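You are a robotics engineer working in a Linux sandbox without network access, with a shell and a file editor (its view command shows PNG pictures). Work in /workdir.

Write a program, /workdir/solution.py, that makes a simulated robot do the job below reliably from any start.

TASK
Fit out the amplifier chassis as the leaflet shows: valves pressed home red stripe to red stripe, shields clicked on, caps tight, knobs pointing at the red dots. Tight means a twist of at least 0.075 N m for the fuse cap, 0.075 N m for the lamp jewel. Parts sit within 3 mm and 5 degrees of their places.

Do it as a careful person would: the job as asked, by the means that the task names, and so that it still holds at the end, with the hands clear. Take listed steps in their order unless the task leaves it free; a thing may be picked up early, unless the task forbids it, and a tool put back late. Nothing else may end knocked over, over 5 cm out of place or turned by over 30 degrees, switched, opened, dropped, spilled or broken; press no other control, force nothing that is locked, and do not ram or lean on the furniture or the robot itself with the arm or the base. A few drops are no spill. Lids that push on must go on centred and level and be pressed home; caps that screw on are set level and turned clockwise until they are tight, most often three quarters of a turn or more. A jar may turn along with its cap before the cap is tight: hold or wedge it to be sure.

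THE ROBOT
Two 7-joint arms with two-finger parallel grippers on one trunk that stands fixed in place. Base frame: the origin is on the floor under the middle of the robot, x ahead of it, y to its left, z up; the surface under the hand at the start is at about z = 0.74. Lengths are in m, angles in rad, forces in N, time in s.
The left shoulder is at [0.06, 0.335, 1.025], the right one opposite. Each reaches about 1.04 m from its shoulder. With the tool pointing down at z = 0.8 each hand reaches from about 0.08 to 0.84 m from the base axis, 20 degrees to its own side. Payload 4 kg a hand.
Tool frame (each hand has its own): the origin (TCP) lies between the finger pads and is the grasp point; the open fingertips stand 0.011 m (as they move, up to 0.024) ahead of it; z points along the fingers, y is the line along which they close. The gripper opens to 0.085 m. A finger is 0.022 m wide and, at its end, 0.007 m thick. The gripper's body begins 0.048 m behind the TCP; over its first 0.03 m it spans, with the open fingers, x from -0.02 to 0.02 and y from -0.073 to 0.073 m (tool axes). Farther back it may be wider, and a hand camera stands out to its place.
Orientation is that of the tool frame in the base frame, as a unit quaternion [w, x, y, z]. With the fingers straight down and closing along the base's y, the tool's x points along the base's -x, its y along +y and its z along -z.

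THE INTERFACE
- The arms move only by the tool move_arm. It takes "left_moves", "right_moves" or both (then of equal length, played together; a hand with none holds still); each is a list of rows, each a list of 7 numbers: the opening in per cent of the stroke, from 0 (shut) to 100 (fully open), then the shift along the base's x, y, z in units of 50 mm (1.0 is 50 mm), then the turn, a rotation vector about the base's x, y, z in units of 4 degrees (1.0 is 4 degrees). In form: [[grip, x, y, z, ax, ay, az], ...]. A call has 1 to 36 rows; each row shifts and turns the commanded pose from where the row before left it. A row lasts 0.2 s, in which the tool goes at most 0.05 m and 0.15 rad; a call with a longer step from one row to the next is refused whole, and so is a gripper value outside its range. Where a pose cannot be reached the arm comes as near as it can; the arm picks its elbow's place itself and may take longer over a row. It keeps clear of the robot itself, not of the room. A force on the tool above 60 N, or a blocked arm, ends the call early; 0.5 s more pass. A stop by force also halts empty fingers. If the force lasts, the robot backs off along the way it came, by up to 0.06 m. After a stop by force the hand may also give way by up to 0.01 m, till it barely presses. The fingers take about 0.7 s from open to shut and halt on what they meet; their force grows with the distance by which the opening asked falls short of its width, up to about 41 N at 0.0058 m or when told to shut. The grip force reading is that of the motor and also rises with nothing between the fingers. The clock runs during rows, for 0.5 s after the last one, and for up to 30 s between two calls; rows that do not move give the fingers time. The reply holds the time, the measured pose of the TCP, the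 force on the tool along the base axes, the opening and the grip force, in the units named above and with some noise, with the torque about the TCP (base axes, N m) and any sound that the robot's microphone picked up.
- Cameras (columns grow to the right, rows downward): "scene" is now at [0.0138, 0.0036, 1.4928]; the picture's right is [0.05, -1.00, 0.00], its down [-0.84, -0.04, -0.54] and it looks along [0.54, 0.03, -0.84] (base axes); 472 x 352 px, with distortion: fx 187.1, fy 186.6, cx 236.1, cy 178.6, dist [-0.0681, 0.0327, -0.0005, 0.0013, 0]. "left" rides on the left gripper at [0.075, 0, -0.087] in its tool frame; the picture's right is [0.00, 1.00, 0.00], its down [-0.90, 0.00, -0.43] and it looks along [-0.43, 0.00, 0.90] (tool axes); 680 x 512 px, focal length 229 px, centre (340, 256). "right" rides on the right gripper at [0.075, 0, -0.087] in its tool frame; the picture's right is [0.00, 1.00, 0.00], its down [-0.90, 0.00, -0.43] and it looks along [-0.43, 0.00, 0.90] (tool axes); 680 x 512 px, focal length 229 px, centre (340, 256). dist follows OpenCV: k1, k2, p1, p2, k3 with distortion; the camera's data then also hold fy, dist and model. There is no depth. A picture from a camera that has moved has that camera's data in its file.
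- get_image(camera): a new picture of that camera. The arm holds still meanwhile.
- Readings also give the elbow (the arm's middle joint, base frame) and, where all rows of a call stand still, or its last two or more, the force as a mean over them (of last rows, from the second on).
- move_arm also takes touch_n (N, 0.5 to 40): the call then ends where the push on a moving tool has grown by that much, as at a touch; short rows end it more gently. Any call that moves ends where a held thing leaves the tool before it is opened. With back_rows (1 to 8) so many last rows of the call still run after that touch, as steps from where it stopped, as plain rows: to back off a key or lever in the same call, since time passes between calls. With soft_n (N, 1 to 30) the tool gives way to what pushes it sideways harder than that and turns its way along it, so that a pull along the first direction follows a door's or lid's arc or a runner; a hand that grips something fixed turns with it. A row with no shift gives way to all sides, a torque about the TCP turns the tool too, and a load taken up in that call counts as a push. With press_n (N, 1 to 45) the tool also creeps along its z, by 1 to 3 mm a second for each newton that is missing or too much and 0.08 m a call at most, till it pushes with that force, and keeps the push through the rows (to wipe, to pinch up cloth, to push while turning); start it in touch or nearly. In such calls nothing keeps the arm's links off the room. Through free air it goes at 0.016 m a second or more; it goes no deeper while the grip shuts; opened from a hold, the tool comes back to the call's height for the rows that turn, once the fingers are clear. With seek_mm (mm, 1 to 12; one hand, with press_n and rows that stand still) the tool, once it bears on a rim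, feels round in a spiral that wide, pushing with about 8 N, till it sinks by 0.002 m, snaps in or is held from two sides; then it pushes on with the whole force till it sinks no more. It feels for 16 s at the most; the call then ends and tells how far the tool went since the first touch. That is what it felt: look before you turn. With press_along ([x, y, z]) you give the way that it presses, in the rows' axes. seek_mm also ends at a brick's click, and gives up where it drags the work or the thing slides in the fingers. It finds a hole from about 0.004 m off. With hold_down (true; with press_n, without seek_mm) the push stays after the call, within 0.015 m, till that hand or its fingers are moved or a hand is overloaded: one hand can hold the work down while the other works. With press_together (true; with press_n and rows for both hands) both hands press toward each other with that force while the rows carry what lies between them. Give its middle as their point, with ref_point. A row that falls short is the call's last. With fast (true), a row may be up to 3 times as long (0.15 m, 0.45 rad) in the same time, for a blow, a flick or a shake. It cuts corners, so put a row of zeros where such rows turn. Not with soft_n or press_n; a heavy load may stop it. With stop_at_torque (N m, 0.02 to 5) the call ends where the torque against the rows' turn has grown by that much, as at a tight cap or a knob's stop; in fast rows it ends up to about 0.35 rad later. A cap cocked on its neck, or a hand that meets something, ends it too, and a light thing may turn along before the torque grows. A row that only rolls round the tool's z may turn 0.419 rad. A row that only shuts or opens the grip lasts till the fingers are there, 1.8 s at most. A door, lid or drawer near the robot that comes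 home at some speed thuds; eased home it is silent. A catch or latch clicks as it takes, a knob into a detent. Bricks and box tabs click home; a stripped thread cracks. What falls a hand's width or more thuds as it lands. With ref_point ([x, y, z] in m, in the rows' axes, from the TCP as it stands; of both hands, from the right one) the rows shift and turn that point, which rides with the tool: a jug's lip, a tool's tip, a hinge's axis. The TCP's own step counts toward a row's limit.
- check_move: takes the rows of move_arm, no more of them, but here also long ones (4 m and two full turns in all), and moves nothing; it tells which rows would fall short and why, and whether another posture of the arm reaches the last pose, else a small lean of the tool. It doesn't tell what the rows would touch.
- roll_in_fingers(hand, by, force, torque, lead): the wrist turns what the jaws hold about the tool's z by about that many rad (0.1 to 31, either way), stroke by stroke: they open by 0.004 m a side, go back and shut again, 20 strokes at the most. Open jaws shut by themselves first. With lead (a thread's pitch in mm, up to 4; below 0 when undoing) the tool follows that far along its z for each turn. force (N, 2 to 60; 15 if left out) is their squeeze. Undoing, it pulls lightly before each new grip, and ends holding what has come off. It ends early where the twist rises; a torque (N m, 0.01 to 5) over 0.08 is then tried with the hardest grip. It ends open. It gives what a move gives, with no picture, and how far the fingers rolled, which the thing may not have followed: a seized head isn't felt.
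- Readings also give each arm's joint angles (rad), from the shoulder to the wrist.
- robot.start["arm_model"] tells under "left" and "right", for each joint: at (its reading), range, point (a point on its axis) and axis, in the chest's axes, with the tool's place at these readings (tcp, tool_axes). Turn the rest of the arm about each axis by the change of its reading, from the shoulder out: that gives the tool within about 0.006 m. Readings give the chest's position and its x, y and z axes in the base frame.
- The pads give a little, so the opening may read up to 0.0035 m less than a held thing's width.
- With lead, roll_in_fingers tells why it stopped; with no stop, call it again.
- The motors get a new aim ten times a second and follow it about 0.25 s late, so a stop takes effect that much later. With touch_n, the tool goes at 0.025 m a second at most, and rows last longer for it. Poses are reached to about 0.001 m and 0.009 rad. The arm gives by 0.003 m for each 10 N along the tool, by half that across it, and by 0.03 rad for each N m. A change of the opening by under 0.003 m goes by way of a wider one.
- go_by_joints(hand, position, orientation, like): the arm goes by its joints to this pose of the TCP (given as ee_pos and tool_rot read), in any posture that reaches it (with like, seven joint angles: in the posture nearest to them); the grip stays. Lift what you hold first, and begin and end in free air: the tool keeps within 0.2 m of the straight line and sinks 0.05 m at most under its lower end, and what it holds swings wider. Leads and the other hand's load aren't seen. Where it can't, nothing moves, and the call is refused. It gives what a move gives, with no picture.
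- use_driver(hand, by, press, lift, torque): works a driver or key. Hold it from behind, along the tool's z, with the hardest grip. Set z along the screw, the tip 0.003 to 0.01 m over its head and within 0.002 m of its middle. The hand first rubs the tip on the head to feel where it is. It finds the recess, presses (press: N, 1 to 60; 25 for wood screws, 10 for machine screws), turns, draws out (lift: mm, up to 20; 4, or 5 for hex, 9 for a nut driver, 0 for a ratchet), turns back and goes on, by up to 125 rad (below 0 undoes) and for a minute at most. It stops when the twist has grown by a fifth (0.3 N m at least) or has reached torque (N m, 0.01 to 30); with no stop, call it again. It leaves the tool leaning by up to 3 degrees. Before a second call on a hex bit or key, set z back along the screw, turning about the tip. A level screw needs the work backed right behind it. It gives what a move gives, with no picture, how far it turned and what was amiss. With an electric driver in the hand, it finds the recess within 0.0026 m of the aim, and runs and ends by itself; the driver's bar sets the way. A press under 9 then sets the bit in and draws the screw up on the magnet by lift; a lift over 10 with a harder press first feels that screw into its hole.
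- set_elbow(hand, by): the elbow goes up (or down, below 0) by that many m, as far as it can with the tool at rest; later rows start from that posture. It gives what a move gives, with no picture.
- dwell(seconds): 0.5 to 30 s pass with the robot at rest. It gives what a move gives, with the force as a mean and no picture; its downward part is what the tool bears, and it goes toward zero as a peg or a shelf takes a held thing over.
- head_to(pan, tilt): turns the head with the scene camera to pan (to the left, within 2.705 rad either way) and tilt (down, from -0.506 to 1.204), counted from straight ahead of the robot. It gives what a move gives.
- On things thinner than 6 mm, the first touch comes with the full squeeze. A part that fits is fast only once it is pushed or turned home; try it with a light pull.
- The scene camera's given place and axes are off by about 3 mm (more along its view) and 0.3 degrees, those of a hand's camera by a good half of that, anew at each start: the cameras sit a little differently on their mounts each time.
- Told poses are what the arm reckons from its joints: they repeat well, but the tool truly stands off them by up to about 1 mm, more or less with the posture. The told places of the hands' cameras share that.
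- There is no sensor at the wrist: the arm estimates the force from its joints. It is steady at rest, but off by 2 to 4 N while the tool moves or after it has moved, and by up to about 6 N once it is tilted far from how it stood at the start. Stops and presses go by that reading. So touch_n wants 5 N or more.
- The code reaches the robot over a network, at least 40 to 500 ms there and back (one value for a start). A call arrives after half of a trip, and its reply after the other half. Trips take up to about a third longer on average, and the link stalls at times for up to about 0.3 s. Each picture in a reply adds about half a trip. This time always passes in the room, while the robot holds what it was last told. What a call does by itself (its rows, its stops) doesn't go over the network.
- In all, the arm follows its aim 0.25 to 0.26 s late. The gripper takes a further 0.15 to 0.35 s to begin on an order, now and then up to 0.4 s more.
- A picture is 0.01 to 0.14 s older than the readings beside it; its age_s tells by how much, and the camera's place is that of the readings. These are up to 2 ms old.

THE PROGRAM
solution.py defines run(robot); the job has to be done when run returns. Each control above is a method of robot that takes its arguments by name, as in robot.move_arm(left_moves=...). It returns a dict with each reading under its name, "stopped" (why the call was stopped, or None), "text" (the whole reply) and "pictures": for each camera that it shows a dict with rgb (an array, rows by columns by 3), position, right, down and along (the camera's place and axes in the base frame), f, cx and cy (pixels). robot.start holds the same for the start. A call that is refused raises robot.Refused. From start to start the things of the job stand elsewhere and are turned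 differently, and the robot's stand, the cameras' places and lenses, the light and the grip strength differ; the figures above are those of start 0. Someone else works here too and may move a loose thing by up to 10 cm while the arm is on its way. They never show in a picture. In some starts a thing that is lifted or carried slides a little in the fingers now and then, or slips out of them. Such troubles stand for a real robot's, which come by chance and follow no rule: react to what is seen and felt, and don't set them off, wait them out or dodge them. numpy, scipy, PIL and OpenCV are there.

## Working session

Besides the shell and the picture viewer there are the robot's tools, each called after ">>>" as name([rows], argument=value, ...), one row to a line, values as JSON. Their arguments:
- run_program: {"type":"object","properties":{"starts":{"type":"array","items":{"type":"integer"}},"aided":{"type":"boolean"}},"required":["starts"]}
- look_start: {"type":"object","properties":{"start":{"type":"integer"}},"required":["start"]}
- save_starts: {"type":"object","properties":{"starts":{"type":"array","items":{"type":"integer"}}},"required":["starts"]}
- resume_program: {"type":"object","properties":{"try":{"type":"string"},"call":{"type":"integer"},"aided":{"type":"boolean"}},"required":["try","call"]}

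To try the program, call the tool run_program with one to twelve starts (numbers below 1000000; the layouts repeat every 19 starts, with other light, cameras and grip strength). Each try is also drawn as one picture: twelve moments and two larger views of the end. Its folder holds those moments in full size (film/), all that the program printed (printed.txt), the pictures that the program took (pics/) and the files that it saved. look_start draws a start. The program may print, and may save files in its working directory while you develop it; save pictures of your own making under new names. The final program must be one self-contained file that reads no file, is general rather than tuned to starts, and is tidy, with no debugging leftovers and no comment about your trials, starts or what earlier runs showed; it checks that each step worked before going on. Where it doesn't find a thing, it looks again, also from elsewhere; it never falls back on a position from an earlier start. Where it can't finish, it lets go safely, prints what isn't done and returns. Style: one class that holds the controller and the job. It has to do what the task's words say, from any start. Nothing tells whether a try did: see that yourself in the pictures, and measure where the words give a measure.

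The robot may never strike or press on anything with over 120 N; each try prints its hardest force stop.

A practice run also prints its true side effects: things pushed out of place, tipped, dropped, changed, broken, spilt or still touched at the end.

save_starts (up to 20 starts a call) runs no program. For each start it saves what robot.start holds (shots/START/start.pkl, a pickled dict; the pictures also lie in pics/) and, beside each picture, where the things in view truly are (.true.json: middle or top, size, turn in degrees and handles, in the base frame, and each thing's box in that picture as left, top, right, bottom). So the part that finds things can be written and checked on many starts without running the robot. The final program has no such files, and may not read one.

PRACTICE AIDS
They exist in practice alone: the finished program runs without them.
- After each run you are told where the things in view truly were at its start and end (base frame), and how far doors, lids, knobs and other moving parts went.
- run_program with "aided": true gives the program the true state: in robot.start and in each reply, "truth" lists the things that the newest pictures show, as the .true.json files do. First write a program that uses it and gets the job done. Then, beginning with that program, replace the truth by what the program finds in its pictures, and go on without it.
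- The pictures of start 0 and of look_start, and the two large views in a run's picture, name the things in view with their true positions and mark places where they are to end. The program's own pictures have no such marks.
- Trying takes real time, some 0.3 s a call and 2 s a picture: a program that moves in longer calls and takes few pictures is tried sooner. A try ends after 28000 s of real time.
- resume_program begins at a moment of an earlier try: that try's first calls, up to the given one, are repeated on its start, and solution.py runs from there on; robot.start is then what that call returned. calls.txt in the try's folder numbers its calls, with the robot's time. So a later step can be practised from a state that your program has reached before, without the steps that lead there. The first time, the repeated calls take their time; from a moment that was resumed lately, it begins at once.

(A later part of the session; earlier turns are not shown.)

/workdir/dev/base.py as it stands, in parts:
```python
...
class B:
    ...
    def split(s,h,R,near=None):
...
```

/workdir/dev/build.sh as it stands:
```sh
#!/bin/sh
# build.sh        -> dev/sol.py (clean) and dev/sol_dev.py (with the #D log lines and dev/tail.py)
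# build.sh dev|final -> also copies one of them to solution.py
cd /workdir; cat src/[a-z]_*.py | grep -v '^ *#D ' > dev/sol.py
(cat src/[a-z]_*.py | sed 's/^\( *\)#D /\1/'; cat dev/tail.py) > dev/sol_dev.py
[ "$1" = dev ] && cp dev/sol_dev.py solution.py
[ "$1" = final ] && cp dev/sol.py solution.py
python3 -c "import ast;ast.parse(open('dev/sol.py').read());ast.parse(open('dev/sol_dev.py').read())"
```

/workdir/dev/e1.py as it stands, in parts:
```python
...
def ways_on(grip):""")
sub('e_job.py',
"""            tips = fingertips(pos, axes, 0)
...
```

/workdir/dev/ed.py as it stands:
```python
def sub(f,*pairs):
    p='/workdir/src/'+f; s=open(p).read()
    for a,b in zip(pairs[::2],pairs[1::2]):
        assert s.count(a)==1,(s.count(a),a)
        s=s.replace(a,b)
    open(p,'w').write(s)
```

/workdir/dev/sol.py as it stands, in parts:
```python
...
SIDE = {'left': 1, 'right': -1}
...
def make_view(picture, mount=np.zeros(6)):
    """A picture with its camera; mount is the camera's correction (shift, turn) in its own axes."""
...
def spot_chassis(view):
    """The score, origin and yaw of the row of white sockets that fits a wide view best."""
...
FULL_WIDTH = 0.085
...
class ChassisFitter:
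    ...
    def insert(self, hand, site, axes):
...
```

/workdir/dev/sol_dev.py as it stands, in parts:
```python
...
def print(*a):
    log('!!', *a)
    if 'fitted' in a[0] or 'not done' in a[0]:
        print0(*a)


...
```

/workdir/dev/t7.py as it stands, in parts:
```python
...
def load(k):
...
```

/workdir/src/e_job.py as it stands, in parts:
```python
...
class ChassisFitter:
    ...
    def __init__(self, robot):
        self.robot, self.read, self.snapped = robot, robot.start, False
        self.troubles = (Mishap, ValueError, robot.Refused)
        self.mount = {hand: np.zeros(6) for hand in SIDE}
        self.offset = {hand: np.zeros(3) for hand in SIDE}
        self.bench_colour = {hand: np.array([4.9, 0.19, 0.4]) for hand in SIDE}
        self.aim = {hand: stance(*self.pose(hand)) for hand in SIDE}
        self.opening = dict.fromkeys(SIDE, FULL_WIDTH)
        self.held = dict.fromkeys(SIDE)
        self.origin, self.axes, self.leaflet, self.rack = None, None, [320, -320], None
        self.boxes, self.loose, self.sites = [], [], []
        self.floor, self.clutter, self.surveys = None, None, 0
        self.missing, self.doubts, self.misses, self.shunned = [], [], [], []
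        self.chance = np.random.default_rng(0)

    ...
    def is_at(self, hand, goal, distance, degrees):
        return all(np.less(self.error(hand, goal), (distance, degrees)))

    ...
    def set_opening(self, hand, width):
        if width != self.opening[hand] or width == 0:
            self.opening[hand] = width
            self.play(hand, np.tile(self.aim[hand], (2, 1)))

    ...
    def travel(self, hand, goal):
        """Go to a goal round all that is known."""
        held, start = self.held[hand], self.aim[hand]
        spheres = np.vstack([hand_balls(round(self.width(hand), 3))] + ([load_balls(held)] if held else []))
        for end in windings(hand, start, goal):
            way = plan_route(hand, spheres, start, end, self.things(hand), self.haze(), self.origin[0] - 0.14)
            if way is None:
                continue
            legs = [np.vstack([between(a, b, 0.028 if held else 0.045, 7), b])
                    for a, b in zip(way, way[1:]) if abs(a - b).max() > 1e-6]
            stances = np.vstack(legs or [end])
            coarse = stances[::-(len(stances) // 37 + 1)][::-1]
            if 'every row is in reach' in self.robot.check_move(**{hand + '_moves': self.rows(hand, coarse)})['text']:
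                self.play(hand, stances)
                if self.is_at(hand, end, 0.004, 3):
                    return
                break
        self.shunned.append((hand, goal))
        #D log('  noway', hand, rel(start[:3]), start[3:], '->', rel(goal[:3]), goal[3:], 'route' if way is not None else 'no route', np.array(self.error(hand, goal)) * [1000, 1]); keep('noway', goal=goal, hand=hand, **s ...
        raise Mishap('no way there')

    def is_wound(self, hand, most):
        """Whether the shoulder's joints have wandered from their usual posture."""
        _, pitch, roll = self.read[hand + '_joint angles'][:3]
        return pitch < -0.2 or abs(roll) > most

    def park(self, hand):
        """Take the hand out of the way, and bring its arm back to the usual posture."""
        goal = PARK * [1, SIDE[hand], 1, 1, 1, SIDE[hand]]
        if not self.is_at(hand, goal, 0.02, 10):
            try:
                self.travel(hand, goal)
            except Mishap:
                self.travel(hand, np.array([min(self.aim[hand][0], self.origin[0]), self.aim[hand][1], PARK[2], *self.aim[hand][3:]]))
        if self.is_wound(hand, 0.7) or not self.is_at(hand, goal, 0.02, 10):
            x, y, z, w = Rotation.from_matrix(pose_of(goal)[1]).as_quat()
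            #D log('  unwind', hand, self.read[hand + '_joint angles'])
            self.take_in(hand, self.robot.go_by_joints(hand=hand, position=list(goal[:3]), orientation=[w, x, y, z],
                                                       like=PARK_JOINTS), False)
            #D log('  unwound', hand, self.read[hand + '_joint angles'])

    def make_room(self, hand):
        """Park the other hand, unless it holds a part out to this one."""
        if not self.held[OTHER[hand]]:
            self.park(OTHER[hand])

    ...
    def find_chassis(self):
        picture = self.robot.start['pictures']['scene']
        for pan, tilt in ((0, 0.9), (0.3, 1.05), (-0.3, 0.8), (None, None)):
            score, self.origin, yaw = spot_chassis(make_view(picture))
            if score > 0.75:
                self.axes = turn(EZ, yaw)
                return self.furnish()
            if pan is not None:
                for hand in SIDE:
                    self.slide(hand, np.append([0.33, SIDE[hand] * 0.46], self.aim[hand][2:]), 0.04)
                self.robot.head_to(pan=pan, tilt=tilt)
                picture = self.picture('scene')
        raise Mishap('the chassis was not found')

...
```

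```bash
cd /workdir; ls runs/023_start108 runs/023_start108/pics | head -60; cut -c1-200 runs/023_start108/calls.txt | head -50; cat dev/tail.py; cat dev/pz.py
```

```text
runs/023_start108:
calls.txt
film
film.png
pics
printed.txt
solution.py

runs/023_start108/pics:
000_left.json
000_left.png
000_right.json
000_right.png
000_scene.json
000_scene.png
012_left.json
012_left.png
018_left.json
018_left.png
028_left.json
028_left.png
034_left.json
034_left.png
044_left.json
044_left.png
050_left.json
050_left.png
1 1.2 s check_move
2 4.7 s move_arm
3 4.9 s check_move
4 5.1 s check_move
5 5.3 s check_move
6 5.5 s check_move
7 5.7 s check_move
8 5.9 s check_move
9 6.1 s check_move
10 8.5 s move_arm
11 8.7 s get_image
12 9.0 s check_move
13 9.2 s check_move
14 9.5 s check_move
15 13.8 s move_arm
16 14.0 s get_image
17 14.5 s check_move
18 14.8 s check_move
19 14.9 s check_move
20 15.1 s check_move
21 15.4 s check_move
22 15.7 s check_move
23 15.9 s check_move
24 20.2 s move_arm
25 20.4 s get_image
26 20.7 s check_move
27 20.9 s check_move
28 21.1 s check_move
29 25.3 s move_arm
30 25.5 s get_image
31 26.0 s check_move
32 26.2 s check_move
33 26.4 s check_move
34 26.6 s check_move
35 26.8 s check_move
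36 26.9 s check_move
37 27.1 s check_move
38 31.4 s move_arm
39 31.6 s get_image
40 31.9 s check_move
41 32.1 s check_move
42 32.3 s check_move
43 36.6 s move_arm
44 36.8 s get_image
45 37.3 s check_move
46 41.7 s move_arm
47 49.5 s go_by_joints


# ---------------------------------------------------------------- dev only
import pickle, time, traceback, resource, builtins
np.set_printoptions(precision=1, suppress=True, linewidth=250)
TN = {'fuse': 'fuse', 'pilot bulb': 'bulb', 'fuse cap': 'fuse cap', 'lamp jewel': 'jewel', 'small valve': 'small valve', 'valve shield': 'shield',
      'power valve': 'power valve', 'rectifier valve': 'rectifier', 'amplifier knob': 'knob'}
DEV = Record(f=None, job=None, truth=[], n=0, t0=time.time(), call=0)


def log(*a):
    print0(f"{DEV.job.read['clock'] if DEV.job else 0:.0f}#{DEV.call}", *[f'{x:.2f}' if isinstance(x, (float, np.floating)) else x for x in a], file=DEV.f)


print0 = builtins.print


def print(*a):
    log('!!', *a)
    if 'fitted' in a[0] or 'not done' in a[0]:
        print0(*a)


def rel(p):
    return np.round((p - DEV.job.origin) * 1000).astype(int)


def vs(part):
    """part against the latest truth"""
    m = middle_of(part)
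    s = f'{part.kind}@{rel(m)} tilt {angle(part.axis, EZ):.0f}' + (f' tr {trust(part):.2f}' if hasattr(part, 'score') else '')
    if part.kind in MARK:
        s += ' mark ' + ('None' if part.mark is None else f'{bearing(part.mark):.1f}')
    for truth in DEV.truth[::-1]:
        T = [t for t in truth if TN.get(t['name']) == part.kind and np.linalg.norm(t['centre'] - m) < 0.02]
        if T:
            t = min(T, key=lambda t: np.linalg.norm(t['centre'] - m))
            s += f" |err {(m - t['centre']) * 1000} ttilt {t['tilt']}"
            if part.kind in MARK and part.mark is not None and t['tilt'] < 8:
                s += f" merr {wrap(bearing(part.mark) - t['yaw'] - (90 if part.kind == 'knob' else -90)):.1f}"
            break
    return s


def keep(name, **data):
    pickle.dump(data, open(f'{name}_{DEV.call}.pk', 'wb'))


def state():
    j = DEV.job
    return {k: v for k, v in vars(j).items() if k not in ('robot', 'read', 'floor', 'troubles')} | {'read': {k: v for k, v in j.read.items() if k not in ('pictures', 'arm_model')}}


class Proxy:
    def __init__(s, r):
        s.r, s.start, s.Refused = r, dict(r.start), r.Refused
        if 'scene' not in (s.start.get('pictures') or {}):
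            s.start['pictures'] = r.get_image(camera='scene')['pictures']

    def __getattr__(s, name):
        def call(**k):
            try:
                reply = getattr(s.r, name)(**k)
            except s.Refused as e:
                log('REFUSED', name, e)
                raise
            DEV.call += 1
            if name == 'get_image':
                DEV.truth = (DEV.truth + [reply.get('truth') or []])[-3:]
                h = k['camera']
                if h in SIDE:
                    j = DEV.job
                    pickle.dump(dict(reply['pictures'][h], hand=h, pose=j.pose(h), width=j.width(h), mount=j.mount[h], offset=j.offset[h], truth=reply.get('truth'),
                                     other=j.other_hand(h), bench=j.bench_colour[h], held=j.held[h]), open(f'p{DEV.call}.pkl', 'wb'))
            elif name == 'check_move':
                if 'every row' not in reply['text']:
                    log('  check', reply['text'][:330])
            else:
                extra = [l for l in reply['text'].split('\n') if not l.startswith(('left_', 'right_', 'chest', 'head', 'clock', 'stopped')) and 'allow a turn' not in l and l]
                stop = reply['stopped'] or ''
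                if extra or stop and 'as much as was asked' not in stop:
                    log('  >', name, {a: b for a, b in k.items() if 'moves' not in a and a not in ('press_along', 'hand')}, stop[:200], extra)
            return reply
        return call


def run(robot):
    DEV.f = open('log.txt', 'w', buffering=1)
    DEV.job = ChassisFitter(Proxy(robot))
    try:
        DEV.job.run()
    except Exception:
        log(traceback.format_exc())
        print0('CRASH')
    log('END cpu', time.process_time(), 'real', time.time() - DEV.t0, 'MB', resource.getrusage(0).ru_maxrss // 1024)
"""helpers on job pictures"""
from ds import *
import re
def num(f): return int(re.findall(r'(\d+)\.pkl?$',f)[0])
def pics(run): return sorted(glob.glob(f'/workdir/runs/{run}/p[0-9]*.pkl'),key=num)
def rawview(p):
    v=make_view(p,p['mount']); v.pos=v.pos-p['offset']; return v
def dview(p,boxes):
    v=rawview(p); return develop(v,boxes+p['other'],hand_mask(v,*p['pose'],p['width']),p['bench'])
def crop(v,point,half=0.03,size=240,up=EZ):
    """virtual camera looking at point"""
    z=unit(point-v.pos); x=unit(np.cross(z,up)); y=np.cross(z,x)
    g=plane_grid(point,np.stack([y,x],1),size//2,size//2,half*2/size)
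    return cv2.remap(v.rgb,np.float32(project(v,g)),None,cv2.INTER_CUBIC)
def sheet(ims,cols,f='/workdir/v/a.png',labels=None):
    h,w=ims[0].shape[:2]; rows=(len(ims)+cols-1)//cols
    W=np.zeros((rows*h,cols*w,3),np.uint8)
    for i,im in enumerate(ims):
        im=np.ascontiguousarray(im)
        if labels: cv2.putText(im,labels[i],(2,12),cv2.FONT_HERSHEY_SIMPLEX,0.4,(255,255,0),1)
        W[i//cols*h:(i//cols+1)*h,i%cols*w:(i%cols+1)*w]=im
    save(W,f)
TN={'fuse':'fuse','pilot bulb':'bulb','fuse cap':'fuse cap','lamp jewel':'jewel','small valve':'small valve','valve shield':'shield','power valve':'power valve','rectifier valve':'rectifier','amplifier knob':'knob'}
def shots(run,a,b,name,pick=lambda t:True,half=0.045,size=220,up=EX):
    ims,lab=[],[]
    for f in pics(run):
        if a<=num(f)<=b:
            p=L(f); T=[t for t in p['truth'] or [] if TN.get(t['name'])==name and pick(t)]
            if T:
                v=rawview(p); t=min(T,key=lambda t:np.linalg.norm(t['centre']-v.pos)); ims.append(crop(v,np.array(t['centre']),half,size,up)); lab.append(f"{run[4:]} {num(f)} t{t['tilt']} d{np.linalg.norm(t['centre']-v.pos):.2f}")
    return ims,lab
```

View /workdir/runs/023_start108/film.png

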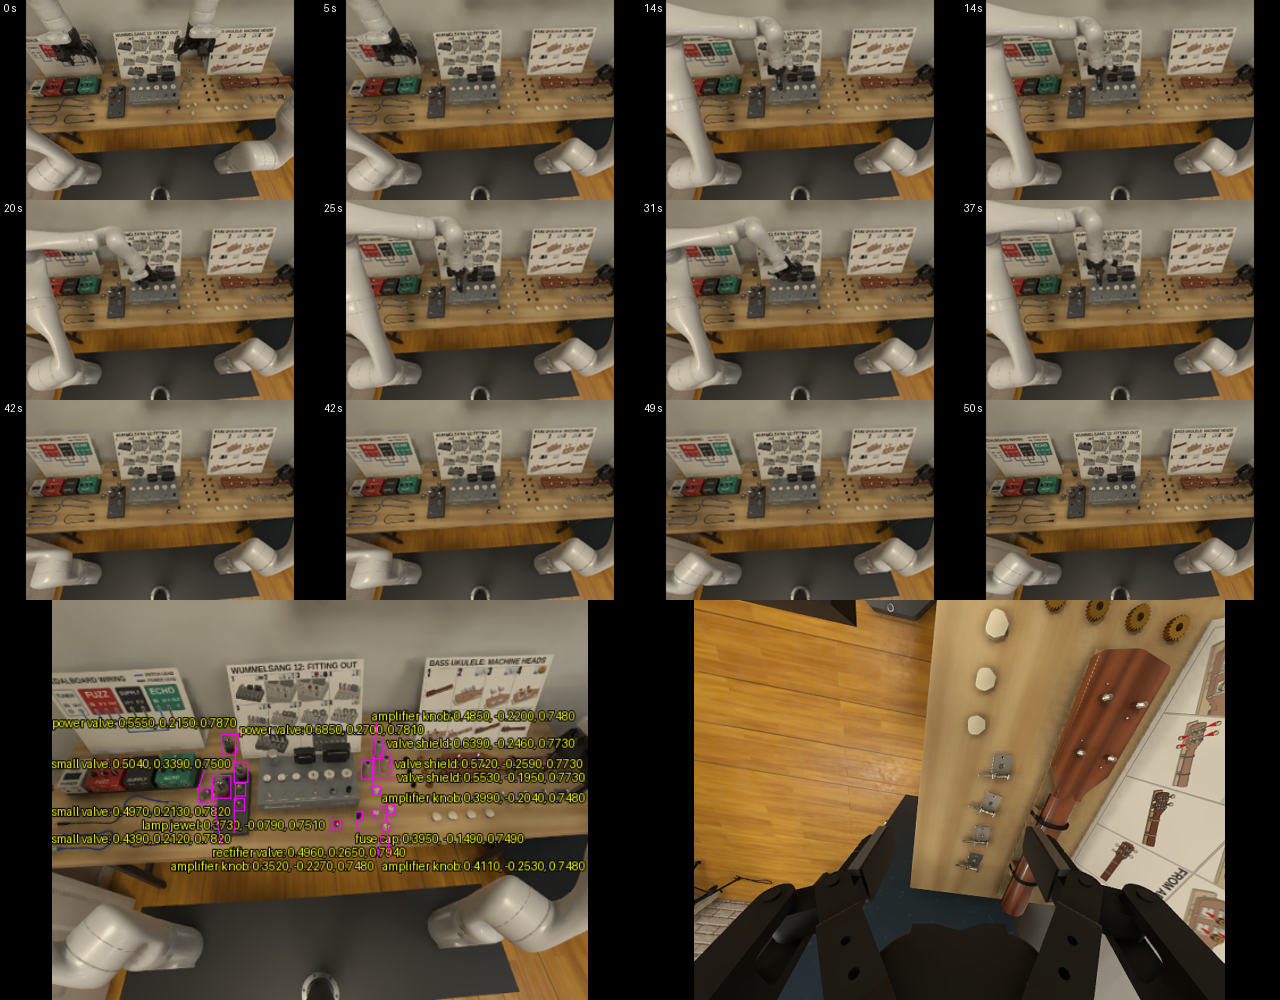

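```bash
cd /workdir; sh dev/build.sh dev
```

```text
(no output)
```

>>> run_program(starts=[108])

```text
start 108: the program ran to its end; ended at 48 s after 47 calls; force stops 0; side effects: none; picture: runs/024_start108/film.png
truly, at the start (base frame, m): fuse middle [0.379, 0.263, 0.76], turned -89.0 degrees; pilot bulb middle [0.509, 0.311, 0.745], turned 100.0 degrees; fuse cap middle [0.395, -0.149, 0.749], turned -39.0 degrees; lamp jewel middle [0.373, -0.079, 0.751], turned 160.0 degrees; small valve middle [0.497, 0.213, 0.782], turned -124.0 degrees; small valve middle [0.504, 0.339, 0.75], turned -125.0 degrees; small valve middle [0.439, 0.212, 0.782], turned -69.0 degrees; valve shield middle [0.639, -0.246, 0.773], turned -86.0 degrees; valve shield middle [0.572, -0.259, 0.773], turned -43.0 degrees; valve shield middle [0.553, -0.195, 0.773], turned 88.0 degrees; power valve middle [0.685, 0.27, 0.781], turned 99.0 degrees; power valve middle [0.555, 0.215, 0.787], turned -144.0 degrees; rectifier valve middle [0.496, 0.265, 0.794], turned -64.0 degrees; amplifier knob middle [0.399, -0.204, 0.748], turned -99.0 degrees; amplifier knob middle [0.411, -0.253, 0.748], turned -139.0 degrees; amplifier knob middle [0.485, -0.22, 0.748], turned -46.0 degrees
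truly, at the end (base frame, m): pilot bulb middle [0.509, 0.311, 0.745], turned 100.0 degrees; fuse cap middle [0.395, -0.149, 0.749], turned -39.0 degrees; lamp jewel middle [0.373, -0.079, 0.751], turned 160.0 degrees; small valve middle [0.497, 0.213, 0.782], turned -124.0 degrees; small valve middle [0.504, 0.339, 0.75], turned -125.0 degrees; small valve middle [0.439, 0.212, 0.782], turned -69.0 degrees; valve shield middle [0.639, -0.246, 0.773], turned -86.0 degrees; valve shield middle [0.572, -0.259, 0.773], turned -43.0 degrees; valve shield middle [0.553, -0.195, 0.773], turned 88.0 degrees; power valve middle [0.685, 0.27, 0.781], turned 99.0 degrees; power valve middle [0.555, 0.215, 0.787], turned -144.0 degrees; rectifier valve middle [0.496, 0.265, 0.794], turned -64.0 degrees; amplifier knob middle [0.399, -0.204, 0.748], turned -99.0 degrees; amplifier knob middle [0.411, -0.253, 0.748], turned -139.0 degrees; amplifier knob middle [0.485, -0.22, 0.748], turned -46.0 degrees; amplifier knob middle [0.352, -0.227, 0.748], turned -163.0 degrees
not done: bulb, fuse, jewel, fuse cap, small valve, shield, power valve, rectifier, knob
```

```bash
cd /workdir; cut -c1-420 runs/024_start108/log.txt | head -24; python - <<'E'
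import pickle,glob
for f in sorted(glob.glob('runs/024_start108/noway_*.pk'))[:1]:
    import sys; sys.path.insert(0,'dev')
    d=pickle.load(open(f,'rb')); print({k:v for k,v in d['read'].items() if 'joint' in k or 'elbow' in k or 'pos' in k or 'rot' in k})
E
grep -h -c noway runs/02[02]_*/log.txt | tr '\n' ' '
```

```text
5#3   check left hand would fall short: row 7, 8 (row 7: joint 1 at its end (1 is at the shoulder); short by 0.005 m and 0.0 rad; another posture of the arm reaches the last pose)
5#4   check left hand would fall short: row 6, 7, 8, 9, 10, 11, 12, 13, 14, 15, 16, 17, 18, 19, 24, 25, 26, 27 (row 6: joint 6, 7 at its end (1 is at the shoulder); short by 0.006 m and 0.105 rad; another posture of the arm reaches the last pose)
5#4   noway left [-60 290 296] [ 0.   0.  -0.1] -> [-20   0  90] [0. 0. 0.] route [358.3   0.1]
5#5   check left hand would fall short: row 7, 8, 9, 10 (row 7: joint 1 at its end (1 is at the shoulder); short by 0.003 m and 0.0 rad; another posture of the arm reaches the last pose)
5#6   check left hand would fall short: row 6, 7, 8, 9, 10, 11, 12, 13, 14, 15, 16, 17, 18, 19, 20, 21, 22, 23, 24, 25, 26, 27 (row 6: joint 6, 7 at its end (1 is at the shoulder); short by 0.005 m and 0.087 rad; another posture of the arm reaches the last pose)
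5#6   noway left [-60 290 296] [ 0.   0.  -0.1] -> [-20 -70  90] [0. 0. 0.] route [417.    0.1]
5#7   check left hand would fall short: row 5, 6, 7, 8 (row 5: joint 1 at its end (1 is at the shoulder); short by 0.013 m and 0.017 rad; another posture of the arm reaches the last pose)
5#8   check left hand would fall short: row 6, 7, 8, 9, 10, 11, 12, 13, 14, 15, 16, 17, 18, 19, 20, 21, 22, 23, 24, 25, 26, 27, 28 (row 6: joint 6, 7 at its end (1 is at the shoulder); short by 0.009 m and 0.175 rad; another posture of the arm reaches the last pose)
5#8   noway left [-60 290 296] [ 0.   0.  -0.1] -> [-20   0  90] [25.  0.  0.] route [358.3  25. ]
9#12   check left hand would fall short: row 22, 25, 26, 27, 28, 29, 30 (row 22: joint 1 at its end (1 is at the shoulder); short by 0.001 m and 0.087 rad; another posture of the arm reaches the last pose)
9#13   check left hand would fall short: row 15, 16, 17, 18, 19, 20, 21, 22, 23, 24, 25, 26, 27, 28, 29, 30 (row 15: joint 1, 7 at its end (1 is at the shoulder); short by 0.001 m and 0.105 rad; another posture of the arm reaches the last pose)
9#13   noway left [-20   0  90] [-24.9   0.   -0. ] -> [-20   0  90] [  0.   0. 180.] route [  0.9 179.9]
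14#17   check left hand would fall short: row 7, 8, 9, 10, 11, 12, 13 (row 7: joint 1 at its end (1 is at the shoulder); short by 0.005 m and 0.07 rad; another posture of the arm reaches the last pose)
14#18   check left hand would fall short: row 10, 11, 12, 13, 14, 15, 16, 17, 18, 19, 20 (row 10: joint 1 at its end (1 is at the shoulder); short by 0.004 m and 0.122 rad; another posture of the arm reaches the last pose)
14#18   noway left [-20  70  90] [-0. -0. 90.] -> [-40   0 100] [0. 0. 0.] route [73.1 90. ]
14#19   check left hand would fall short: row 4, 5, 6, 7, 8, 9, 10, 11, 12, 13 (row 4: joint 1 at its end (1 is at the shoulder); short by 0.012 m and 0.122 rad; another posture of the arm reaches the last pose)
14#20   check left hand would fall short: row 5, 6, 7, 8, 9, 10, 11, 12, 13, 14, 15, 16, 17, 18, 19, 20 (row 5: joint 1 at its end (1 is at the shoulder); short by 0.004 m and 0.052 rad; another posture of the arm reaches the last pose)
14#20   noway left [-20  70  90] [-0. -0. 90.] -> [-40 -70 100] [0. 0. 0.] route [141.3  90. ]
14#21   check left hand would fall short: row 4, 5, 6, 7, 8, 9, 10, 11, 12, 13, 14, 15, 16, 17 (row 4: joint 1 at its end (1 is at the shoulder); short by 0.005 m and 0.087 rad; another posture of the arm reaches the last pose)
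14#22   check left hand would fall short: row 4, 5, 6, 7, 8, 9, 10, 11, 12, 13, 14, 15, 16, 17, 18, 19, 20, 21, 22 (row 4: joint 1 at its end (1 is at the shoulder); short by 0.004 m and 0.105 rad; another posture of the arm reaches the last pose)
14#22   noway left [-20  70  90] [-0. -0. 90.] -> [-40   0 100] [25.  0.  0.] route [73.1 92.7]
20#26   check left hand would fall short: row 23, 28, 29, 30 (row 23: joint 1 at its end (1 is at the shoulder); short by 0.002 m and 0.105 rad; another posture of the arm reaches the last pose)
20#27   check left hand would fall short: row 15, 16, 17, 18, 19, 20, 21, 22, 23, 24, 25, 26, 27, 28, 29, 30 (row 15: joint 1, 7 at its end (1 is at the shoulder); short by 0.001 m and 0.087 rad; another posture of the arm reaches the last pose)
20#27   noway left [-40   0 100] [-25.  -0.   0.] -> [-40   0 100] [  0.   0. 180.] route [  0.6 179.9]
{'left_ee_pos': [0.4995, -0.0011, 0.8871], 'left_tool_rot': [-0.001, 0.001, 0.977, -0.213], 'left_joint angles': [2.84, -1.145, 1.67, 1.676, 1.031, 1.023, 1.861], 'left_elbow': [0.4269, 0.4309, 1.2049], 'right_ee_pos': [0.3593, -0.6304, 0.9702], 'right_tool_rot': [-0.001, 0.641, 0.768, -0.001], 'right_joint angles': [-0.841, 0.351, -0.073, 1.684, 0.03, 1.11, 2.51], 'right_elbow': [0.152, -0.441, 1.4201], "left joints allow a turn about the tool's z of": [1.396, -5.585], 'chest position': [-0.0, 0.0001, 1.0246]}
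0 0 1 0 0 0 0 0 0 0 0 2 0 0 0 0 0 0 
```

```bash
cd /workdir; ls shots | tr '\n' ' '; python - <<'E'
import pickle,glob,numpy as np
np.set_printoptions(precision=2,suppress=True,linewidth=200)
for f in sorted(glob.glob('shots/*/start.pkl'),key=lambda f:int(f.split('/')[1])):
    s=pickle.load(open(f,'rb'))
    print(f.split('/')[1],*[f"{np.array(s[h+'_ee_pos'])} {np.array(s[h+'_joint angles'])[:4]}" for h in ('left','right')])
print([ (j['range']) for j in s['arm_model']['left']['joints']] if 'joints' in s['arm_model']['left'] else s['arm_model']['left'].keys())
E
```

```text
0 1 10 11 12 13 14 15 16 17 18 2 3 4 5 6 7 8 9 0 [0.43 0.16 1.11] [ 0.06  0.27 -0.5   1.37] [ 0.44 -0.13  1.06] [ 0.03  0.37 -0.67  1.45]
1 [0.51 0.37 1.02] [0.62 0.52 1.14 1.52] [ 0.45 -0.09  1.08] [ 0.29  0.39 -0.41  1.28]
2 [0.42 0.19 1.12] [-0.45  0.4  -1.25  1.41] [ 0.42 -0.18  1.12] [-0.21  0.26 -0.79  1.4 ]
3 [0.43 0.15 1.05] [ 0.04  0.31 -0.54  1.52] [ 0.43 -0.15  1.1 ] [ 0.03  0.3  -0.58  1.4 ]
4 [0.47 0.27 1.01] [-0.26  0.35 -0.57  1.61] [ 0.49 -0.24  1.03] [-0.46  0.55 -1.1   1.49]
5 [0.47 0.26 1.07] [-0.14  0.29 -0.4   1.46] [ 0.44 -0.13  1.09] [ 0.1   0.34 -0.57  1.36]
6 [0.43 0.16 1.11] [-0.01  0.28 -0.61  1.37] [ 0.43 -0.16  1.08] [-0.07  0.31 -0.71  1.44]
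7 [0.42 0.19 1.11] [-0.49  0.41 -1.3   1.44] [ 0.44 -0.13  1.05] [ 0.04  0.36 -0.64  1.47]
8 [0.44 0.12 1.06] [ 0.11  0.37 -0.58  1.43] [ 0.42 -0.18  1.12] [-0.16  0.27 -0.76  1.39]
9 [0.42 0.2  1.09] [-0.09  0.2  -0.54  1.53] [ 0.5  -0.2   1.03] [-0.26  0.51 -0.87  1.41]
10 [0.49 0.23 1.03] [-0.14  0.4  -0.54  1.49] [ 0.44 -0.12  1.1 ] [ 0.13  0.34 -0.54  1.33]
11 [0.43 0.16 1.06] [-0.12  0.32 -0.74  1.53] [ 0.46 -0.29  1.04] [-0.75  0.65 -1.48  1.57]
12 [0.54 0.08 1.02] [ 0.21  0.62 -0.51  1.16] [ 0.45 -0.31  1.09] [-0.83  0.53 -1.47  1.48]
13 [0.41 0.2  1.11] [-0.56  0.46 -1.42  1.47] [ 0.43 -0.17  1.09] [-0.17  0.3  -0.79  1.46]
14 [0.47 0.41 1.1 ] [0.15 0.27 0.48 1.41] [ 0.38 -0.02  1.1 ] [ 0.76  0.3  -0.01  1.31]
15 [0.49 0.24 1.01] [-0.13  0.37 -0.46  1.55] [ 0.43 -0.17  1.09] [-0.15  0.31 -0.78  1.44]
16 [0.44 0.32 1.09] [1.03 0.37 1.42 1.57] [ 0.37 -0.03  1.06] [ 0.7   0.31 -0.08  1.44]
17 [0.5  0.2  1.05] [-0.22  0.48 -0.81  1.36] [ 0.43 -0.16  1.11] [-0.    0.27 -0.59  1.36]
18 [0.44 0.13 1.08] [ 0.04  0.34 -0.62  1.39] [ 0.47 -0.27  1.02] [-0.63  0.59 -1.27  1.58]
dict_keys(['at', 'range', 'point', 'axis', 'slides', 'tcp', 'tool_axes'])
```

>>> save_starts(starts=[108,200,201,202,203,204,205,206,207,208,209,210,211,212,213,214,215,216,217,218])

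```text
shots/108: start.pkl, pics/000_scene.true.json, pics/000_right.true.json, pics/000_left.true.json
shots/200: start.pkl, pics/000_scene.true.json, pics/000_right.true.json, pics/000_left.true.json
shots/201: start.pkl, pics/000_scene.true.json, pics/000_right.true.json, pics/000_left.true.json
shots/202: start.pkl, pics/000_scene.true.json, pics/000_right.true.json, pics/000_left.true.json
shots/203: start.pkl, pics/000_scene.true.json, pics/000_right.true.json, pics/000_left.true.json
shots/204: start.pkl, pics/000_scene.true.json, pics/000_right.true.json, pics/000_left.true.json
shots/205: start.pkl, pics/000_scene.true.json, pics/000_right.true.json, pics/000_left.true.json
shots/206: start.pkl, pics/000_scene.true.json, pics/000_right.true.json, pics/000_left.true.json
shots/207: start.pkl, pics/000_scene.true.json, pics/000_right.true.json, pics/000_left.true.json
shots/208: start.pkl, pics/000_scene.true.json, pics/000_right.true.json, pics/000_left.true.json
shots/209: start.pkl, pics/000_scene.true.json, pics/000_right.true.json, pics/000_left.true.json
shots/210: start.pkl, pics/000_scene.true.json, pics/000_right.true.json, pics/000_left.true.json
shots/211: start.pkl, pics/000_scene.true.json, pics/000_right.true.json, pics/000_left.true.json
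shots/212: start.pkl, pics/000_scene.true.json, pics/000_right.true.json, pics/000_left.true.json
shots/213: start.pkl, pics/000_scene.true.json, pics/000_right.true.json, pics/000_left.true.json
shots/214: start.pkl, pics/000_scene.true.json, pics/000_right.true.json, pics/000_left.true.json
shots/215: start.pkl, pics/000_scene.true.json, pics/000_right.true.json, pics/000_left.true.json
shots/216: start.pkl, pics/000_scene.true.json, pics/000_right.true.json, pics/000_left.true.json
shots/217: start.pkl, pics/000_scene.true.json, pics/000_right.true.json, pics/000_left.true.json
shots/218: start.pkl, pics/000_scene.true.json, pics/000_right.true.json, pics/000_left.true.json
```

>>> save_starts(starts=[219,220,221,222,223,224,225,226,227,228,229,230,231,232,233,234,235,236,237,238])

```text
shots/219: start.pkl, pics/000_scene.true.json, pics/000_right.true.json, pics/000_left.true.json
shots/220: start.pkl, pics/000_scene.true.json, pics/000_right.true.json, pics/000_left.true.json
shots/221: start.pkl, pics/000_scene.true.json, pics/000_right.true.json, pics/000_left.true.json
shots/222: start.pkl, pics/000_scene.true.json, pics/000_right.true.json, pics/000_left.true.json
shots/223: start.pkl, pics/000_scene.true.json, pics/000_right.true.json, pics/000_left.true.json
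shots/224: start.pkl, pics/000_scene.true.json, pics/000_right.true.json, pics/000_left.true.json
shots/225: start.pkl, pics/000_scene.true.json, pics/000_right.true.json, pics/000_left.true.json
shots/226: start.pkl, pics/000_scene.true.json, pics/000_right.true.json, pics/000_left.true.json
shots/227: start.pkl, pics/000_scene.true.json, pics/000_right.true.json, pics/000_left.true.json
shots/228: start.pkl, pics/000_scene.true.json, pics/000_right.true.json, pics/000_left.true.json
shots/229: start.pkl, pics/000_scene.true.json, pics/000_right.true.json, pics/000_left.true.json
shots/230: start.pkl, pics/000_scene.true.json, pics/000_right.true.json, pics/000_left.true.json
shots/231: start.pkl, pics/000_scene.true.json, pics/000_right.true.json, pics/000_left.true.json
shots/232: start.pkl, pics/000_scene.true.json, pics/000_right.true.json, pics/000_left.true.json
shots/233: start.pkl, pics/000_scene.true.json, pics/000_right.true.json, pics/000_left.true.json
shots/234: start.pkl, pics/000_scene.true.json, pics/000_right.true.json, pics/000_left.true.json
shots/235: start.pkl, pics/000_scene.true.json, pics/000_right.true.json, pics/000_left.true.json
shots/236: start.pkl, pics/000_scene.true.json, pics/000_right.true.json, pics/000_left.true.json
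shots/237: start.pkl, pics/000_scene.true.json, pics/000_right.true.json, pics/000_left.true.json
shots/238: start.pkl, pics/000_scene.true.json, pics/000_right.true.json, pics/000_left.true.json
```

>>> save_starts(starts=[239,240,241,242,243,244,245,246,247,248,249,250,251,252,253,254,255,256,257,258])

```text
shots/239: start.pkl, pics/000_scene.true.json, pics/000_right.true.json, pics/000_left.true.json
shots/240: start.pkl, pics/000_scene.true.json, pics/000_right.true.json, pics/000_left.true.json
shots/241: start.pkl, pics/000_scene.true.json, pics/000_right.true.json, pics/000_left.true.json
shots/242: start.pkl, pics/000_scene.true.json, pics/000_right.true.json, pics/000_left.true.json
shots/243: start.pkl, pics/000_scene.true.json, pics/000_right.true.json, pics/000_left.true.json
shots/244: start.pkl, pics/000_scene.true.json, pics/000_right.true.json, pics/000_left.true.json
shots/245: start.pkl, pics/000_scene.true.json, pics/000_right.true.json, pics/000_left.true.json
shots/246: start.pkl, pics/000_scene.true.json, pics/000_right.true.json, pics/000_left.true.json
shots/247: start.pkl, pics/000_scene.true.json, pics/000_right.true.json, pics/000_left.true.json
shots/248: start.pkl, pics/000_scene.true.json, pics/000_right.true.json, pics/000_left.true.json
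shots/249: start.pkl, pics/000_scene.true.json, pics/000_right.true.json, pics/000_left.true.json
shots/250: start.pkl, pics/000_scene.true.json, pics/000_right.true.json, pics/000_left.true.json
shots/251: start.pkl, pics/000_scene.true.json, pics/000_right.true.json, pics/000_left.true.json
shots/252: start.pkl, pics/000_scene.true.json, pics/000_right.true.json, pics/000_left.true.json
shots/253: start.pkl, pics/000_scene.true.json, pics/000_right.true.json, pics/000_left.true.json
shots/254: start.pkl, pics/000_scene.true.json, pics/000_right.true.json, pics/000_left.true.json
shots/255: start.pkl, pics/000_scene.true.json, pics/000_right.true.json, pics/000_left.true.json
shots/256: start.pkl, pics/000_scene.true.json, pics/000_right.true.json, pics/000_left.true.json
shots/257: start.pkl, pics/000_scene.true.json, pics/000_right.true.json, pics/000_left.true.json
shots/258: start.pkl, pics/000_scene.true.json, pics/000_right.true.json, pics/000_left.true.json
```

```bash
cd /workdir; export OMP_NUM_THREADS=1 OPENBLAS_NUM_THREADS=1; cat > dev/q40.py <<'E'
import sys; sys.path.insert(0,'/workdir/dev')
import pickle,glob,numpy as np
from sol import *
np.set_printoptions(precision=2,suppress=True,linewidth=200)
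import collections
R=collections.defaultdict(list)
for f in sorted(glob.glob('/workdir/shots/*/start.pkl'),key=lambda f:int(f.split('/')[-2])):
    n=int(f.split('/')[-2]); s=pickle.load(open(f,'rb'))
    sc,o,yaw=spot_chassis(make_view(s['pictures']['scene']))
    R[n%19].append((n,round(float(sc),2),np.round(o[:2]*1000).astype(int).tolist(),yaw))
    for h in SIDE:
        j=np.array(s[h+'_joint angles'])
        if abs(j[2])>1.45 or j[1]<0.1 or abs(j[0])>1.2: print(n,h,np.array(s[h+'_ee_pos']),j)
for k in sorted(R): print(k,*[f'{n}:{sc}{o}{yaw:g}' for n,sc,o,yaw in R[k]])
print(s['arm_model']['left']['range'])
E
python dev/q40.py
```

```text
11 right [ 0.46 -0.29  1.04] [-0.75  0.65 -1.48  1.57  0.64  1.52  2.39]
12 right [ 0.45 -0.31  1.09] [-0.83  0.53 -1.47  1.48  0.53  1.59  2.54]
108 left [0.46 0.29 1.09] [ 2.34 -0.76  1.35  1.49  0.76  1.78  2.27]
200 left [0.46 0.29 1.09] [ 2.33 -0.78  1.33  1.51  0.77  1.78  2.25]
220 right [ 0.46 -0.29  1.04] [-0.76  0.65 -1.49  1.58  0.65  1.51  2.39]
238 left [0.46 0.29 1.1 ] [ 2.32 -0.73  1.36  1.48  0.74  1.78  2.3 ]
240 right [ 0.46 -0.29  1.03] [-0.74  0.67 -1.48  1.59  0.67  1.5   2.36]
242 left [0.44 0.32 1.06] [-0.91  0.69 -1.66  1.61  0.68  1.6   2.39]
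243 left [0.4  0.23 1.09] [-0.73  0.47 -1.55  1.56  0.47  1.57  2.32]
0 0:0.92[513, -4]0 209:0.9[517, -3]0 228:0.92[516, 3]0 247:0.9[519, -3]0
1 1:0.92[511, 51]0 210:0.91[511, 49]0 229:0.91[507, 44]0 248:0.92[503, 49]0
2 2:0.9[413, 2]0 211:0.88[417, 1]0 230:0.89[411, 0]0 249:0.91[418, -2]0
3 3:0.92[463, -52]0 212:0.92[468, -49]0 231:0.91[464, -57]0 250:0.92[464, -48]1.5
4 4:0.92[464, 0]0 213:0.91[464, -1]0 232:0.9[465, 4]0 251:0.92[470, -5]0
5 5:0.92[510, -5]0 214:0.92[514, -7]0 233:0.9[515, -1]0 252:0.9[515, -1]0
6 6:0.88[465, -3]0 215:0.91[464, -1]0 234:0.9[461, 0]0 253:0.91[464, 0]0
7 7:0.91[466, -9]0 216:0.91[466, -10]0 235:0.9[461, 2]0 254:0.89[464, 5]0
8 8:0.91[413, -50]0 217:0.9[418, -55]0 236:0.91[410, -51]0 255:0.89[413, -48]0
9 9:0.9[516, -5]0 218:0.9[507, 3]0 237:0.91[519, 1]0 256:0.91[513, 0]0
10 10:0.92[517, -1]0 200:0.91[512, 1]0 219:0.9[515, -1]0 238:0.9[513, -3]0 257:0.9[516, -5]0
11 11:0.91[469, -51]0 201:0.91[461, -52]0 220:0.93[466, -54]0 239:0.91[470, -46]0 258:0.9[473, -51]0
12 12:0.93[463, -102]0 202:0.93[462, -103]0 221:0.92[460, -100]0 240:0.91[462, -99]0
13 13:0.9[519, -1]0 108:0.92[520, 0]0 203:0.91[514, -1]0 222:0.91[515, -7]0 241:0.91[512, -1]0
14 14:0.91[515, 106]0 204:0.92[513, 103]0 223:0.92[521, 100]0 242:0.91[512, 97]0
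15 15:0.9[459, -4]0 205:0.89[468, -9]0 224:0.9[463, -3]0 243:0.89[465, 5]0
16 16:0.9[512, 103]0 206:0.91[509, 106]0 225:0.9[515, 102]0 244:0.87[518, 98]1.5
17 17:0.9[618, 1]1.5 207:0.89[614, 2]0 226:0.89[613, -3]0 245:0.9[619, 5]0
18 18:0.88[671, -49]1.5 208:0.89[663, -49]1.5 227:0.92[666, -50]0 246:0.9[660, -54]1.5
[[-3.05433, 3.05433], [-2.19911, 2.19911], [-3.05433, 3.05433], [0.03491, 2.53073], [-3.05433, 3.05433], [-2.04204, 2.04204], [-3.05433, 3.05433]]
```

```bash
cd /workdir; cat dev/ed.py; cat > /tmp/e.py <<'E'
import sys; sys.path.insert(0,'/workdir/dev')
from ed import sub
sub('e_job.py',
"""        self.held = dict.fromkeys(SIDE)
""","""        self.held, self.baulked = dict.fromkeys(SIDE), dict.fromkeys(SIDE, False)
""",
"""                if self.is_at(hand, end, 0.004, 3):
                    return
                break
        self.shunned.append((hand, goal))
""","""                if self.is_at(hand, end, 0.004, 3):
                    return
                break
        self.shunned.append((hand, goal))
        self.baulked[hand] = True
""",
"""    def make_room(self, hand):
""","""    def straighten(self, hand):
        \"\"\"Park an arm whose shoulder has wandered far, or less far if the arm has just found no way.\"\"\"
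        wound, self.baulked[hand] = self.is_wound(hand, 0.7 if self.baulked[hand] else 1.45), False
        if wound:
            self.park(hand)

    def make_room(self, hand):
""",
"""            try:
                self.travel(hand, goal)
            except Mishap:
                continue
            self.set_opening(hand, FULL_WIDTH)
""","""            try:
                self.straighten(hand)
                self.travel(hand, goal)
            except Mishap:
                continue
            self.set_opening(hand, FULL_WIDTH)
""",
"""                for hand in SIDE:
                    if self.is_wound(hand, 1.45):
                        self.park(hand)
                holder""","""                for hand in SIDE:
                    self.straighten(hand)
                holder""")
E
python /tmp/e.py; sh dev/build.sh dev; grep -h -E 'unwind' runs/022_*/log.txt | cut -c1-100 | head -30;  grep -c unwind runs/022_*/log.txt | tr '\n' ' '
```

```text
def sub(f,*pairs):
    p='/workdir/src/'+f; s=open(p).read()
    for a,b in zip(pairs[::2],pairs[1::2]):
        assert s.count(a)==1,(s.count(a),a)
        s=s.replace(a,b)
    open(p,'w').write(s)
611#318   unwind left [-1.307, 0.456, -0.75, 1.66, 0.328, 1.162, 2.22]
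1427#816   unwind right [-0.237, 0.403, 0.771, 1.709, -0.304, 1.15, 2.836]
5#2   unwind right [-1.508, 0.63, -1.175, 1.656, 0.602, 1.276, 1.957]
542#281   unwind right [-1.353, 0.478, -0.829, 1.663, 0.37, 1.168, 2.178]
833#470   unwind left [-1.3, 0.443, -0.731, 1.674, 0.319, 1.143, 2.227]
813#476   unwind right [-1.574, 0.876, -1.543, 1.66, 0.878, 1.494, 1.695]
84#64   unwind left [-1.562, 0.737, -1.358, 1.656, 0.733, 1.368, 1.84]
1032#607   unwind right [-1.513, 0.627, -1.18, 1.658, 0.599, 1.272, 1.96]
805#490   unwind left [-1.566, 0.759, -1.391, 1.658, 0.759, 1.386, 1.817]
1065#621   unwind right [-0.239, 0.412, 0.785, 1.712, -0.319, 1.152, 2.861]
1468#878   unwind left [-1.374, 0.485, -0.871, 1.672, 0.398, 1.168, 2.15]
runs/022_start31/log.txt:2 runs/022_start36/log.txt:2 runs/022_start37/log.txt:0 runs/022_start42/log.txt:0 runs/022_start51/log.txt:1 runs/022_start58/log.txt:1 runs/022_start62/log.txt:2 runs/022_start67/log.txt:1 runs/022_start83/log.txt:2 
```

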